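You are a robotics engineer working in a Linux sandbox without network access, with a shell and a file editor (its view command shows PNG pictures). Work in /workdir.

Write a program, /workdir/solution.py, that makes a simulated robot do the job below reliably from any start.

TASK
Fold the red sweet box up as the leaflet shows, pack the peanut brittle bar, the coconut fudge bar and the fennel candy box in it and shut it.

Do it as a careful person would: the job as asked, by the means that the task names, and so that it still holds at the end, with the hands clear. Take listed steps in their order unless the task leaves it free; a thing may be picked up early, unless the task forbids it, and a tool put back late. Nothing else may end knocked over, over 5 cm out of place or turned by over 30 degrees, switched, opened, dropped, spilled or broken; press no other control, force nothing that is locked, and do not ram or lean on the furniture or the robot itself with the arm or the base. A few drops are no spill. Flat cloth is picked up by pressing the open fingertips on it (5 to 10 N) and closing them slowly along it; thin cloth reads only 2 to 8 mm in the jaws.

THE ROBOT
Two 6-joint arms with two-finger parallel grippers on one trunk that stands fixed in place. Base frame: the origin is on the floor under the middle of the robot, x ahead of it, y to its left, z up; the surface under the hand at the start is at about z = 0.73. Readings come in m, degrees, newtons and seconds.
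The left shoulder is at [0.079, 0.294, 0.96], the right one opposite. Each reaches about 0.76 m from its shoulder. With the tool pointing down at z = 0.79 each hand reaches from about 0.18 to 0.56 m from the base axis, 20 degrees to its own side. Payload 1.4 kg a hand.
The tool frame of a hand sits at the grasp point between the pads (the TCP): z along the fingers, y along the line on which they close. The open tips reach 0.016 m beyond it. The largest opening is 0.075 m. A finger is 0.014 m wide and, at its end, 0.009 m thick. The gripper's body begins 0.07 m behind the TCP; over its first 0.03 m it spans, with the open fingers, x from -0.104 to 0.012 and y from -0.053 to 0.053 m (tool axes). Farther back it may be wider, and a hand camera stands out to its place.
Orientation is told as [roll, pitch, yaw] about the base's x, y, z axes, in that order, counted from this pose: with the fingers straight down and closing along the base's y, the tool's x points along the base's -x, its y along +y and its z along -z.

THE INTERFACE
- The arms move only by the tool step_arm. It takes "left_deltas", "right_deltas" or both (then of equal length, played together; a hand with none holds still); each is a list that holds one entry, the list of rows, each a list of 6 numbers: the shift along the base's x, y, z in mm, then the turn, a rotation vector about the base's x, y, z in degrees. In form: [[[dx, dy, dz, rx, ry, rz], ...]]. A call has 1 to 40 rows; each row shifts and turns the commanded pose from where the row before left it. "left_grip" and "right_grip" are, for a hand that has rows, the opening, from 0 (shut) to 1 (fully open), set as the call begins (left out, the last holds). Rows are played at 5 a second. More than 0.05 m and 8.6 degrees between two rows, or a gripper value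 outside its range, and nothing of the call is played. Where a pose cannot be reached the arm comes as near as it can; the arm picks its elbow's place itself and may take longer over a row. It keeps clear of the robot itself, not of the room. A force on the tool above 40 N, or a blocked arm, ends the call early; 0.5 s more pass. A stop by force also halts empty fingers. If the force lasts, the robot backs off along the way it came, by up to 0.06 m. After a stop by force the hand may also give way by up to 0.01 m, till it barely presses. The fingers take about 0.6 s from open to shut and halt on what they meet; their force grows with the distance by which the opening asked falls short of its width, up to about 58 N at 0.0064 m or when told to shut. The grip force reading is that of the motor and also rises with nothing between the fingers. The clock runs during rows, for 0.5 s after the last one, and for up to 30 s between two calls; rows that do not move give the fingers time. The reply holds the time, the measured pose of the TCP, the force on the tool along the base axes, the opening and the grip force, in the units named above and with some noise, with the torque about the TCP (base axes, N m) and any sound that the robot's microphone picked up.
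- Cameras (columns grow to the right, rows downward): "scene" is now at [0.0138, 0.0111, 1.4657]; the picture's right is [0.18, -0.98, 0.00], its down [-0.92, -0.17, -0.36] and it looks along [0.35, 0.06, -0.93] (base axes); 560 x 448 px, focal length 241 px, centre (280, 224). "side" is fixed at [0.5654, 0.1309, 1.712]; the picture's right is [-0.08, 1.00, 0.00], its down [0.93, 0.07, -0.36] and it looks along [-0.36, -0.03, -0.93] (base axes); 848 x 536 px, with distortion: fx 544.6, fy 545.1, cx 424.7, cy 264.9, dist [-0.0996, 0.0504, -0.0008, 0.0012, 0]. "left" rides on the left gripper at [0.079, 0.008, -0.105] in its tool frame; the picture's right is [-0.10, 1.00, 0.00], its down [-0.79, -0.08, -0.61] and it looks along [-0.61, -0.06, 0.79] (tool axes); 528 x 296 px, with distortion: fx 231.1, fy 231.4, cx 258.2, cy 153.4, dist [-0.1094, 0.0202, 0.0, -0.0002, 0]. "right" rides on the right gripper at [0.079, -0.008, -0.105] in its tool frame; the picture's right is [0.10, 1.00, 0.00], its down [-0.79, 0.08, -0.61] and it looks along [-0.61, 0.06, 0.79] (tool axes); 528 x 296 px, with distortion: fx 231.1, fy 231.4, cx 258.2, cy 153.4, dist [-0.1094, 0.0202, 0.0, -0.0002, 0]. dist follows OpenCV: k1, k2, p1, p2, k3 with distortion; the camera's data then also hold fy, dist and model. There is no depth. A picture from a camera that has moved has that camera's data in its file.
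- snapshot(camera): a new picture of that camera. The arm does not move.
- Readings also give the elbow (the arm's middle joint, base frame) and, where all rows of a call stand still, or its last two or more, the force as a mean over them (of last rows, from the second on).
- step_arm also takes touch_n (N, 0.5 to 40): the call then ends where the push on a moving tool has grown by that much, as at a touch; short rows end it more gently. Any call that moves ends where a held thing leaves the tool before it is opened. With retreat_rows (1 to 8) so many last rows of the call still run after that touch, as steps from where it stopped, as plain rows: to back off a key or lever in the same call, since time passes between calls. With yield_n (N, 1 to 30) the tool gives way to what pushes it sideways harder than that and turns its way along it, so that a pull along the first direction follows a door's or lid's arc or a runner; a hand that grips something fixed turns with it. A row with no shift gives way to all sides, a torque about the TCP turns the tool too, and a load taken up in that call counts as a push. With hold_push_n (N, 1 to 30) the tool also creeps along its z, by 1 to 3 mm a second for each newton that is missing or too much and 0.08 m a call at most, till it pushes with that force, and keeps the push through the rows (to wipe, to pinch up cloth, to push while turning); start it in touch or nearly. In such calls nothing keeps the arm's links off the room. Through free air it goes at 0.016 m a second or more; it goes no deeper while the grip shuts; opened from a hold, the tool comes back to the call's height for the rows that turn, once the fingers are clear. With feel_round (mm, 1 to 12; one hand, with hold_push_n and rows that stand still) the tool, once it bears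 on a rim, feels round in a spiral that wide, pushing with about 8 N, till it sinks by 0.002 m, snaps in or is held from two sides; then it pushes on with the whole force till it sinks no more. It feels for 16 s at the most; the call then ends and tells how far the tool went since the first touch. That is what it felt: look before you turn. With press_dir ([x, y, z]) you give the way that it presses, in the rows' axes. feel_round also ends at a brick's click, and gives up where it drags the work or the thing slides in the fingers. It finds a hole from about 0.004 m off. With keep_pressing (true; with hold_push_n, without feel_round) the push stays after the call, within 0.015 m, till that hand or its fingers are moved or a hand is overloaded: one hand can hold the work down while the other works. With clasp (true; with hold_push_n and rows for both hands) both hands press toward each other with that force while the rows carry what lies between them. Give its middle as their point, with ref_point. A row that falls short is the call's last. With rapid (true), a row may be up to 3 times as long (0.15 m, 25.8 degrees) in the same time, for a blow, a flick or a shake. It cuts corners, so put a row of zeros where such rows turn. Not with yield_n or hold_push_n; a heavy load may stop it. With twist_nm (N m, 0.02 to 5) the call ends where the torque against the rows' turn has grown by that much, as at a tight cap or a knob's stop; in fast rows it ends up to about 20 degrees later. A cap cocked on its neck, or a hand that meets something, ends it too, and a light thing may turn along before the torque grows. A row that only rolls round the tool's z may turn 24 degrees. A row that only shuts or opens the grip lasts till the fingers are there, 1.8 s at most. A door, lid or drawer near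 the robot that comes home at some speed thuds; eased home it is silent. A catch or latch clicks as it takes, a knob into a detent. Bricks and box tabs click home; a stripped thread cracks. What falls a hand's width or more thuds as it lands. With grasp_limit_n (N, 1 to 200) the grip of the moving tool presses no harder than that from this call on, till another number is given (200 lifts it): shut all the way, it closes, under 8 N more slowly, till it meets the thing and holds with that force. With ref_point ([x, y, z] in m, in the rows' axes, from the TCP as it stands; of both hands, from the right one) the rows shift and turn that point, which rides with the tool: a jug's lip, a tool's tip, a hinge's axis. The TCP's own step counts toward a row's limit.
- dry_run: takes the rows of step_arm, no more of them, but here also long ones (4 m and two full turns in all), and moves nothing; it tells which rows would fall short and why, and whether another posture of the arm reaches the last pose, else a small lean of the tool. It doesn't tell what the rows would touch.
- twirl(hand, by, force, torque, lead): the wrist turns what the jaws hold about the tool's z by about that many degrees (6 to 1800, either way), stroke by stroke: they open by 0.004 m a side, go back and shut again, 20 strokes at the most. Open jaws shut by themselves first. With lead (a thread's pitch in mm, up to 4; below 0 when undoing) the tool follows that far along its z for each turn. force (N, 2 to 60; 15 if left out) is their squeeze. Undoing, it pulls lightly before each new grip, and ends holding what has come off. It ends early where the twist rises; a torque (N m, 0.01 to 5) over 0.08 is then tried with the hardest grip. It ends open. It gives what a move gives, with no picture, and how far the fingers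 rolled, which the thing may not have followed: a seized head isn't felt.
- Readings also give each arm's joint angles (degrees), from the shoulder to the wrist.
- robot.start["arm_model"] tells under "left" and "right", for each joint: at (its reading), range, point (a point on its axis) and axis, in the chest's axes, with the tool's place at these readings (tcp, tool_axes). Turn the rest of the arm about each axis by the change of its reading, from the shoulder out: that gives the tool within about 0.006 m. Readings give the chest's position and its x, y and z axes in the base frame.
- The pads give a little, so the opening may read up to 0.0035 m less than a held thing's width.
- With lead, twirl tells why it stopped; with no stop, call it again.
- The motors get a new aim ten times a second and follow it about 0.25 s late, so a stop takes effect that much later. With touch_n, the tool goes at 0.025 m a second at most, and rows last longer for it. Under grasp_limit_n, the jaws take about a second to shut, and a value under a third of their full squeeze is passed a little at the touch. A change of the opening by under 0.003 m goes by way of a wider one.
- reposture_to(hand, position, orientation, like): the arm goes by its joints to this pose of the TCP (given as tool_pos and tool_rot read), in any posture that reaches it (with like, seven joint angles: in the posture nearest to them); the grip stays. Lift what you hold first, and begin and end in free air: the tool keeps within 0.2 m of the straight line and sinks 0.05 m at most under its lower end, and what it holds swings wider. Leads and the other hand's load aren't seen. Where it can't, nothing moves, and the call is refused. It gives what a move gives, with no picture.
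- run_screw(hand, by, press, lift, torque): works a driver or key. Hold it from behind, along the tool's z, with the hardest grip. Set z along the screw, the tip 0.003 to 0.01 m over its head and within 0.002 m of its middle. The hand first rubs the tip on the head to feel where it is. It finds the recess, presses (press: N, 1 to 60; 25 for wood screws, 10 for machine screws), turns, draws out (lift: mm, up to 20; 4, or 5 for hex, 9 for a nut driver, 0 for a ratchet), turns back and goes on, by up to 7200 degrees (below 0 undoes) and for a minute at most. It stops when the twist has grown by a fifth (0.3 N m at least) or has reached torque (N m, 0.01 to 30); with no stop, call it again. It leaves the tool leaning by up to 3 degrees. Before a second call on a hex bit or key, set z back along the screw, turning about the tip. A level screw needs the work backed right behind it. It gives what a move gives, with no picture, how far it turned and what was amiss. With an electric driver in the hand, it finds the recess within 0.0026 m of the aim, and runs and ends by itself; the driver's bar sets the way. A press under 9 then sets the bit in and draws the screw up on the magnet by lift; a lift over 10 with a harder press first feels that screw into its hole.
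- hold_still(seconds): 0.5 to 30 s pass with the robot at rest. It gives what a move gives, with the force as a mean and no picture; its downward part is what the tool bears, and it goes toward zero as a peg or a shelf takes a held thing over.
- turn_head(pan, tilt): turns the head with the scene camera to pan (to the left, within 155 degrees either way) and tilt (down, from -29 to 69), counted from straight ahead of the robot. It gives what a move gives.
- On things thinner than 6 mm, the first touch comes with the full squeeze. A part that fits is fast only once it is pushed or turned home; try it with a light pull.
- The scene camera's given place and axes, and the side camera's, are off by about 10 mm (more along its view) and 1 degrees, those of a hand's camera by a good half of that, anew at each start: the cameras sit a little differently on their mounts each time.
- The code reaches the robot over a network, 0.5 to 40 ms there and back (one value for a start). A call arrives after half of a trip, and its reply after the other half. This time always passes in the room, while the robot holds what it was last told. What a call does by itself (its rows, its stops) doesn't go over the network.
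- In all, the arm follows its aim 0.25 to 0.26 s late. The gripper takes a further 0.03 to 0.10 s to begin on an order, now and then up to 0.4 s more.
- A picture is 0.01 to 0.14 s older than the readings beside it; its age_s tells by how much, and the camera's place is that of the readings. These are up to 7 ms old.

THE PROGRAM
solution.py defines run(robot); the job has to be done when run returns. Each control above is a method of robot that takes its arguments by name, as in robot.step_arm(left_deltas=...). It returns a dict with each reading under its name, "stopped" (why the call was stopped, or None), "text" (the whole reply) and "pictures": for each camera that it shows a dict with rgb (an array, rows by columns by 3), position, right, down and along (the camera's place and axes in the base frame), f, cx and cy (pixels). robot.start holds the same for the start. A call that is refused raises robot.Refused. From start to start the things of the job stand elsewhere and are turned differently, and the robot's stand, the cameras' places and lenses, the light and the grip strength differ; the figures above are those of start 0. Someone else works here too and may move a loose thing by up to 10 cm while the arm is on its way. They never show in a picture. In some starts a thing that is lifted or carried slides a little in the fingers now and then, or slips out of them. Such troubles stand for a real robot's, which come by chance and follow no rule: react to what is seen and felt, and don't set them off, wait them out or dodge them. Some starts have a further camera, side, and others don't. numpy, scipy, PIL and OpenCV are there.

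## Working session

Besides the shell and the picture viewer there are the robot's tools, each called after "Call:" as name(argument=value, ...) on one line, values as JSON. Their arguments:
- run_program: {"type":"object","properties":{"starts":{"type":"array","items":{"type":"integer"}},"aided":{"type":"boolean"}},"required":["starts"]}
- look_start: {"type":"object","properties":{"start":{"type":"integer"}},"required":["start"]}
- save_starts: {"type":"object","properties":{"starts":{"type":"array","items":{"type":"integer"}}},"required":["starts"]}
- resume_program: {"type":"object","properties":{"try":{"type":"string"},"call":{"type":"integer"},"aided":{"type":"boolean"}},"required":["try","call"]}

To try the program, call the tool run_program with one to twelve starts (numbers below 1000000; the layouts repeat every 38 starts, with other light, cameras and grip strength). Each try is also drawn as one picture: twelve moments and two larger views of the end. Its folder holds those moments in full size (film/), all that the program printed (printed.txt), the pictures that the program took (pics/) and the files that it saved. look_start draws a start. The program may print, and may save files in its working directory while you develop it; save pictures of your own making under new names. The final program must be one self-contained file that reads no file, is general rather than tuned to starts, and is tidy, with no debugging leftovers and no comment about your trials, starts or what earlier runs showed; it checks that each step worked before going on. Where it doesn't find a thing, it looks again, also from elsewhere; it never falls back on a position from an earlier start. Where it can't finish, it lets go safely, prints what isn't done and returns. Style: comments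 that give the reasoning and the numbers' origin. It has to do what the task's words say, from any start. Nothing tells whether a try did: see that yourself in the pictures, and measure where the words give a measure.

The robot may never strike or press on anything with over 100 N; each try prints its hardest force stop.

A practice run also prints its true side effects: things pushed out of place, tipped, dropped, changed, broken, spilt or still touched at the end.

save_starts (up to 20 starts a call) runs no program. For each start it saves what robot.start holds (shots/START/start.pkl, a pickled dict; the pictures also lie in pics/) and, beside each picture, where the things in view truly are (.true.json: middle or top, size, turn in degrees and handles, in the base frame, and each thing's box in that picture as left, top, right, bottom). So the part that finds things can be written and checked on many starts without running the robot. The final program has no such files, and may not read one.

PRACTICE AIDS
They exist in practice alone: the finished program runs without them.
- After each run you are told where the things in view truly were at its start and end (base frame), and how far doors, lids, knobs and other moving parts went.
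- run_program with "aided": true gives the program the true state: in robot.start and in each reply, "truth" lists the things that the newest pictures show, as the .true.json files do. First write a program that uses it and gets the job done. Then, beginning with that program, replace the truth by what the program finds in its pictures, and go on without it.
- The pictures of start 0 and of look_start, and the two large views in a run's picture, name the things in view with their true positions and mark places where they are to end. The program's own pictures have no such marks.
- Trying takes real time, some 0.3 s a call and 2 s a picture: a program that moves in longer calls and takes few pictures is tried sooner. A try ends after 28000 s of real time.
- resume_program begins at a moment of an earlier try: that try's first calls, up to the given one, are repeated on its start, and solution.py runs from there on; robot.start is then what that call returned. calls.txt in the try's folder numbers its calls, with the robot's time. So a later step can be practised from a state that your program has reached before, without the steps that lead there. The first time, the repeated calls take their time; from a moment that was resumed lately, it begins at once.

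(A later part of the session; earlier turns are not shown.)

```bash
cd /workdir; ls; wc -l *.py
```

```text
__pycache__
core.py
dp.py
e1_walls.py
feas.py
geo.py
lib0.py
model.py
mont.py
pics
plan.py
runs
shots
solution.py
start0
survey.py
t1.py
t10.py
t11.py
t12.py
t13.py
t14.py
t15.py
t16.py
t17.py
t18.py
t19.py
t2.py
t20.py
t21.py
t22.py
t23.py
t24.py
t25.py
t3.py
t4.py
t5.py
t6.py
t7.py
t8.py
t9.py
v
vis0.py
  154 core.py
   26 dp.py
   22 e1_walls.py
   29 feas.py
   15 geo.py
   81 lib0.py
  419 model.py
   16 mont.py
   16 plan.py
   11 solution.py
   13 survey.py
    7 t1.py
   22 t10.py
   37 t11.py
   61 t12.py
   18 t13.py
   13 t14.py
   15 t15.py
   18 t16.py
    9 t17.py
    8 t18.py
   28 t19.py
   65 t2.py
   30 t20.py
   12 t21.py
    8 t22.py
   26 t23.py
    7 t24.py
    8 t25.py
   11 t3.py
   13 t4.py
    9 t5.py
   14 t6.py
   73 t7.py
   22 t8.py
   10 t9.py
   23 vis0.py
 1369 total
```

```bash
cd /workdir; cat core.py; cat solution.py
```

```text
import numpy as np, cv2, pickle, time, os
from scipy.spatial.transform import Rotation as Rot
np.set_printoptions(precision=2,suppress=True,linewidth=190)
DEG=np.pi/180; MM=1e-3
DOWN=np.diag([-1.,1,-1])
def rot(v): return cv2.Rodrigues(np.asarray(v,float))[0]
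def rotvec(R): return Rot.from_matrix(R).as_rotvec()
def rx(a): return rot([a*DEG,0,0])
def ry(a): return rot([0,a*DEG,0])
def rz(a): return rot([0,0,a*DEG])
def cross(a,b): return a[...,[1,2,0]]*b[...,[2,0,1]]-a[...,[2,0,1]]*b[...,[1,2,0]]
def from_rpy(r): return rz(r[2])@ry(r[1])@rx(r[0])@DOWN
FRICTION=np.array([.27,.85,.6,.5,.42,.45])*DEG
SAG=np.array([.03,-.1,.35,-.2,0,.03])*DEG
FLEX=np.array([0,.05,.01,.48,.86,.71])*DEG
GIVE=np.array([.0,.07,.06,.07,.11,.1])
STIFF=np.array([72,65,80,12,12.5,12.5])
class Arm:
    def __init__(s,side,start):
        m=start['arm_model'][side]; k=[0,1,3,4,5,6]; chest=np.array([0,0,start['chest position'][2]])
        s.side=side; s.at=np.array(m['at'])[k]*DEG; s.range=np.array(m['range'])[k]*DEG
        s.pt=np.array(m['point'])[k]+chest; s.ax=np.array(m['axis'])[k]; s.ax/=np.linalg.norm(s.ax,axis=1)[:,None]
        s.tcp=np.array(m['tcp'])+chest; U,_,V=np.linalg.svd(np.array(m['tool_axes']).T); s.R=U@V
        s.push=(np.zeros(3),np.zeros(3)); s.cal=np.zeros(18); s.qc=None; s.read(start); s.qc=s.q.copy(); s.cmd=s.nominal; s.aim=s.pose()
    def fk(s,q):
        R=np.eye(3);t=np.zeros(3);A=np.zeros((6,3));P=np.zeros((6,3))
        for i in range(6):
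            A[i]=R@s.ax[i];P[i]=R@s.pt[i]+t; r=rot(s.ax[i]*(q[i]-s.at[i]))
            t=t+R@(s.pt[i]-r@s.pt[i]);R=R@r
        return R@s.tcp+t,R@s.R,A,P
    def gravity(s,q):
        p,R,A,P=s.fk(q); m=np.array([0,1.4,1.,.5,.4,.6]); c=np.array([P[0],(P[1]+P[2])/2,(P[2]+P[3])/2,(P[3]+P[4])/2,P[5],p-R[:,2]*.1])
        M=np.cumsum(m[::-1])[::-1]; C=np.cumsum((m[:,None]*c)[::-1],0)[::-1]
        return -9.81*cross(A,C-M[:,None]*P)[:,2]
    def true(s,q,lag=0,cal=None):
        c=s.cal if cal is None else cal
        give=GIVE*lag; give[0]=.2*DEG*np.tanh((lag*np.ones(6))[0]/.003)+.06*(lag*np.ones(6))[0]
        p,R,A,P=s.fk(q+c[:6]+FLEX*s.gravity(q)+give); B=rot(c[9:12]); R=B@R
        return P[0]+B@(p-P[0])+c[6:9]+R@c[12:15],R@rot(c[15:18]),A,P
    def solve(s,model,p,R,q,n=25):
        for _ in range(n):
            p1,R1,A,P=model(q); e=np.r_[p-p1,.2*cv2.Rodrigues(R@R1.T)[0].ravel()]
            if np.abs(e).max()<3e-5: break
            J=np.r_[cross(A,p1-P).T,.2*A.T]; d=J.T@np.linalg.solve(J@J.T+1e-5*np.eye(6),e)
            q=np.clip(q+d*min(1,.4/max(1e-9,np.abs(d).max())),s.range[:,0],s.range[:,1])
        return q,np.linalg.norm(e)
    def ik(s,p,R):
        sg=1 if s.side=='right' else -1; x,y,z=R.T; w=p-.044*x-.1663*z-(.06,-.3*sg,.96); b=np.arctan2(w[1],w[0]); r=np.array([np.cos(b),np.sin(b),0]); l=np.array([-r[1],r[0],0])
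        th=np.arctan2(z@r,z[2])%(2*np.pi); e1=np.cos(th)*r-(0,0,np.sin(th)); u=np.array([np.hypot(w[0],w[1])-.02-.074*np.sin(th),w[2]-.074*np.cos(th)])
        a,f=.264,np.hypot(.06,.245); c=(u@u-a*a-f*f)/(2*a*f); e=np.arccos(np.clip(c,-1,1))
        q2=np.arctan2(u[0],u[1])-np.arctan2(f*np.sin(e),a+f*np.cos(e)); q3=e+np.arctan2(.06,.245)
        return np.array([sg*b,q2,q3 if c<1 else -1,th-q2-q3,np.arccos(np.clip(sg*(z@l),-1,1)),sg*np.arctan2(-e1@y,e1@x)])
    def margin(s,q):
        lo=s.range[:,0].copy(); lo[2]=25*DEG
        return np.minimum(q-lo,s.range[:,1]-q).min()/DEG
    def joints(s,p,R):
        q,e=s.solve(s.true,p,R,np.clip(s.ik(p,R),s.range[:,0]+.1,s.range[:,1]-.1))
        if e>.002: print('   joints',s.side,np.round(e*1000,1),np.round(q/DEG))
        return q
    def swing(s,p,R):
        q0=s.joints(*s.aim); q1=s.joints(p,R); n=int(np.abs(q1-q0).max()/DEG/5)+1
        return [s.true(q0+(q1-q0)*t)[:2] for t in np.arange(1,n+1)/n]
    def read(s,r):
        h=s.side; s.nominal=np.array(r[h+'_tool_pos']),from_rpy(r[h+'_tool_rot'])
        q=np.array(r[h+'_joint angles'])[[0,1,3,4,5,6]]*DEG; p,R,A,P=s.fk(q); J=cross(A,p-P).T
        s.q=q+J.T@np.linalg.solve(J@J.T+.04*np.eye(3),s.nominal[0]-p)
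        s.force=np.array(r[h+'_force']); s.width=r[h+'_gripper_width']; s.squeeze=r[h+'_finger_force']
    def pose(s): return s.true(s.q,s.q-s.qc)[:2]
    def plan(s,way,step,turn,contact,push=None):
        """way: list of true TCP poses; push=(force, tool point) is reached at the end. Returns rows."""
        p,R=s.aim; poses=[]
        for p1,R1 in way:
            w=rotvec(R1@R.T); n=max(1,int(np.ceil(max(np.linalg.norm(p1-p)/step,np.linalg.norm(w)/DEG/turn)-1e-6)))
            poses+=[(p+(p1-p)*t,rot(w*t)@R) for t in np.arange(1,n+1)/n]; p,R=p1,R1
        s.aim=(p,R); rows=[]; old=s.push; new=old if push is None else push; s.push=new
        n=int(np.linalg.norm(new[0]-old[0])/4); poses+=[poses[-1]]*(n-len(poses))
        contact=contact or old[0].any()
        q0=s.qd if contact else s.q
        lead=s.lead if contact else s.qc-s.q+SAG
        for i,(p,R) in enumerate(poses):
            t=(i+1)/len(poses); _,_,A,P=s.fk(q0)
            load=sum(k*cross(A,p+R@pt-P)@F for k,(F,pt) in ((1-t,old),(t,new)))/STIFF
            q,e=s.solve(lambda q:s.true(q,-lead-load),p,R,q0)
            if e>.002: print('   ik',s.side,np.round(e*1000,1),np.round(q/DEG))
            if e>.02: raise Stop
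            lead=np.clip(lead+4*(q-q0),-FRICTION,FRICTION)
            q0=q; s.qc=np.clip(q+lead+load-SAG,s.range[:,0]+.01,s.range[:,1]-.01); pc,Rc=s.fk(s.qc)[:2]
            row=np.r_[(pc-s.cmd[0])/MM,rotvec(Rc@s.cmd[1].T)/DEG]; n=int(max(np.linalg.norm(row[:3])/49,np.linalg.norm(row[3:])/8.5))+1
            rows+=[row/n]*n; s.cmd=(pc,Rc)
        s.qd,s.lead=q0,lead
        return rows
class Stop(Exception): pass
class Bot:
    lenient=False
    def __init__(s,robot,resume=None):
        s.r=robot
        if resume: s.__dict__.update(pickle.load(open(resume,'rb'))); return
        s.n=0; s.truth={}; s.arm={h:Arm(h,robot.start) for h in ('left','right')}; s.take(robot.start)
    def take(s,r):
        for t in r.get('truth',[]) or []: s.truth[t['name'].replace('red sweet box ','')]=t
        if 'clock' in r: s.clock=r['clock']
    def save(s):
        pickle.dump({k:v for k,v in s.__dict__.items() if k!='r'},open(f'state{s.n}.pkl','wb')); print('checkpoint',s.n)
    def go(s,left=None,right=None,step=.03,turn=7,wait=0,contact=False,push=None,**kw):
        rows={h:s.arm[h].plan(w if isinstance(w,list) else [w],step,turn,contact,push) for h,w in (('left',left),('right',right)) if w is not None}
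        n=max(len(v) for v in rows.values())+wait
        for h in rows: rows[h]+=[np.zeros(6)]*(n-len(rows[h]))
        for i in range(0,n,40):
            r=s.r.step_arm(**{h+'_deltas':[np.array(v[i:i+40]).tolist()] for h,v in rows.items()},**kw); s.n+=1; s.take(r)
            for a in s.arm.values(): a.read(r)
            odd={k:v for k,v in r.items() if not any(k.endswith(e) for e in ('stopped','text','clock','_pos','_rot','_force','mean force','_torque','_width','angles','_elbow','z of','chest position','chest axes','tilt','truth','pictures','so far'))}
            if odd and not r['stopped']: print('NOTE',s.n,odd)
            for l in r['text'].split('\n'):
                if any(w in l for w in ('click','sound','thud','hear')): print('SOUND',s.n,l)
            if r['stopped']: print('STOPPED',s.n,r['stopped'])
            for h in rows:
                a=s.arm[h]; e=np.linalg.norm(rotvec(a.cmd[1]@a.nominal[1].T))/DEG
                if i+40>=n and e>7 and not a.push[0].any(): print('   OFF',s.n,h,np.round((a.cmd[0]-a.nominal[0])/MM),round(e,1),np.round((a.qc-a.q)/DEG,1))
            if r['stopped'] or any('reach' in k for k in odd):
                for h in rows: a=s.arm[h]; a.cmd=a.nominal; a.qc=a.q.copy(); a.qd=a.q.copy(); a.aim=a.pose(); a.push=(np.zeros(3),np.zeros(3)); a.lead=np.zeros(6)
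                if not s.lenient: s.keep(); raise Stop
                break
        s.keep(); return r
    def keep(s):
        os.makedirs('st',exist_ok=True); pickle.dump({k:v for k,v in s.__dict__.items() if k!='r'},open(f'st/{s.n}.pkl','wb'))
    def fix(s,*hs,tol=.0012,n=3):
        for _ in range(n):
            w={h:s.arm[h].aim for h in hs if np.linalg.norm(s.arm[h].pose()[0]-s.arm[h].aim[0])>tol}
            if not w: break
            s.go(**w)
    def snap(s,*cams):
        for c in cams:
            r=s.r.snapshot(camera=c); s.n+=1; s.take(r); p=r['pictures'][c]
            pickle.dump(dict(cam=c,n=s.n,pic=p,truth=dict(s.truth),arm=s.arm),open(f'shot{s.n:03d}_{c}.pkl','wb')); cv2.imwrite(f'p{s.n:03d}_{c}.png',p['rgb'][...,::-1])
        return p
    def hold(s,t):
        r=s.r.hold_still(seconds=t); s.n+=1; s.take(r)
        for a in s.arm.values(): a.read(r)
        s.keep()
    def box(s):
        t=s.truth['red sweet box']; c=np.array([*t['centre'][:2],.73]); y=t['yaw']
        L,Rr=s.truth.get('left outer wall'),s.truth.get('right outer wall')
        if L and Rr and 'pivot' in L:
            d=np.array(Rr['centre'])-L['centre']; y2=np.arctan2(d[1],d[0])/DEG
            if abs((y2-y+180)%360-180)<1: y=y2
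        return c,rz(y)
    def box0(s):
        t=s.truth['red sweet box']; return np.array([*t['centre'][:2],.73]),rz(t['yaw'])
    def show(s,h,tag='',pt=(0,0,0)):
        a=s.arm[h]; p,R=a.pose(); pb,Rb=s.box(); pt=np.array(pt)*MM
        print(s.n,tag,h[0],'at',np.round(Rb.T@(p+R@pt-pb)/MM,1),'err',np.round(Rb.T@(p-a.aim[0])/MM,1),np.round(Rb.T@rotvec(R@a.aim[1].T)/DEG,1),'F',np.round(Rb.T@a.force),'w',round(a.width*1000,1),s.angs())
    def angs(s):
        t=s.truth['red sweet box']
        return ' '.join(f"{''.join(w[0] for w in k.split())}={t['now']:.1f}" for k,t in sorted(s.truth.items()) if 'now' in t and abs(t['now'])>0.5)+f" box {t['centre']} {t['yaw']} {t['tilt']}"
import sys; sys.path.insert(0,'/workdir')
from model import *
@guard
def run(robot):
    b=resume(robot,68,176); b.lenient=True; h='right'
    def ex(): print('   ',*[b.truth[k]['now'] for k in ('back wall','right outer wall','right wall top','right inner wall')])
    P=lambda z:at((90,-8,z),hand(1,0,25,0),(6,0,16))
    b.mv(h,P(27),grip=0,grasp_limit_n=14,wait=4); b.sh(h,'g14',(6,0,16)); ex()
    for z,F in ((26,12),(25,20),(22,24),(18,26)):
        b.mv(h,P(z),F=F,step=.002,wait=2); b.sh(h,f'F{F}',(6,0,16)); ex()
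    b.mv(h,F=0); b.mv(h,grip=30,wait=3); b.sh(h,'open'); ex()
```

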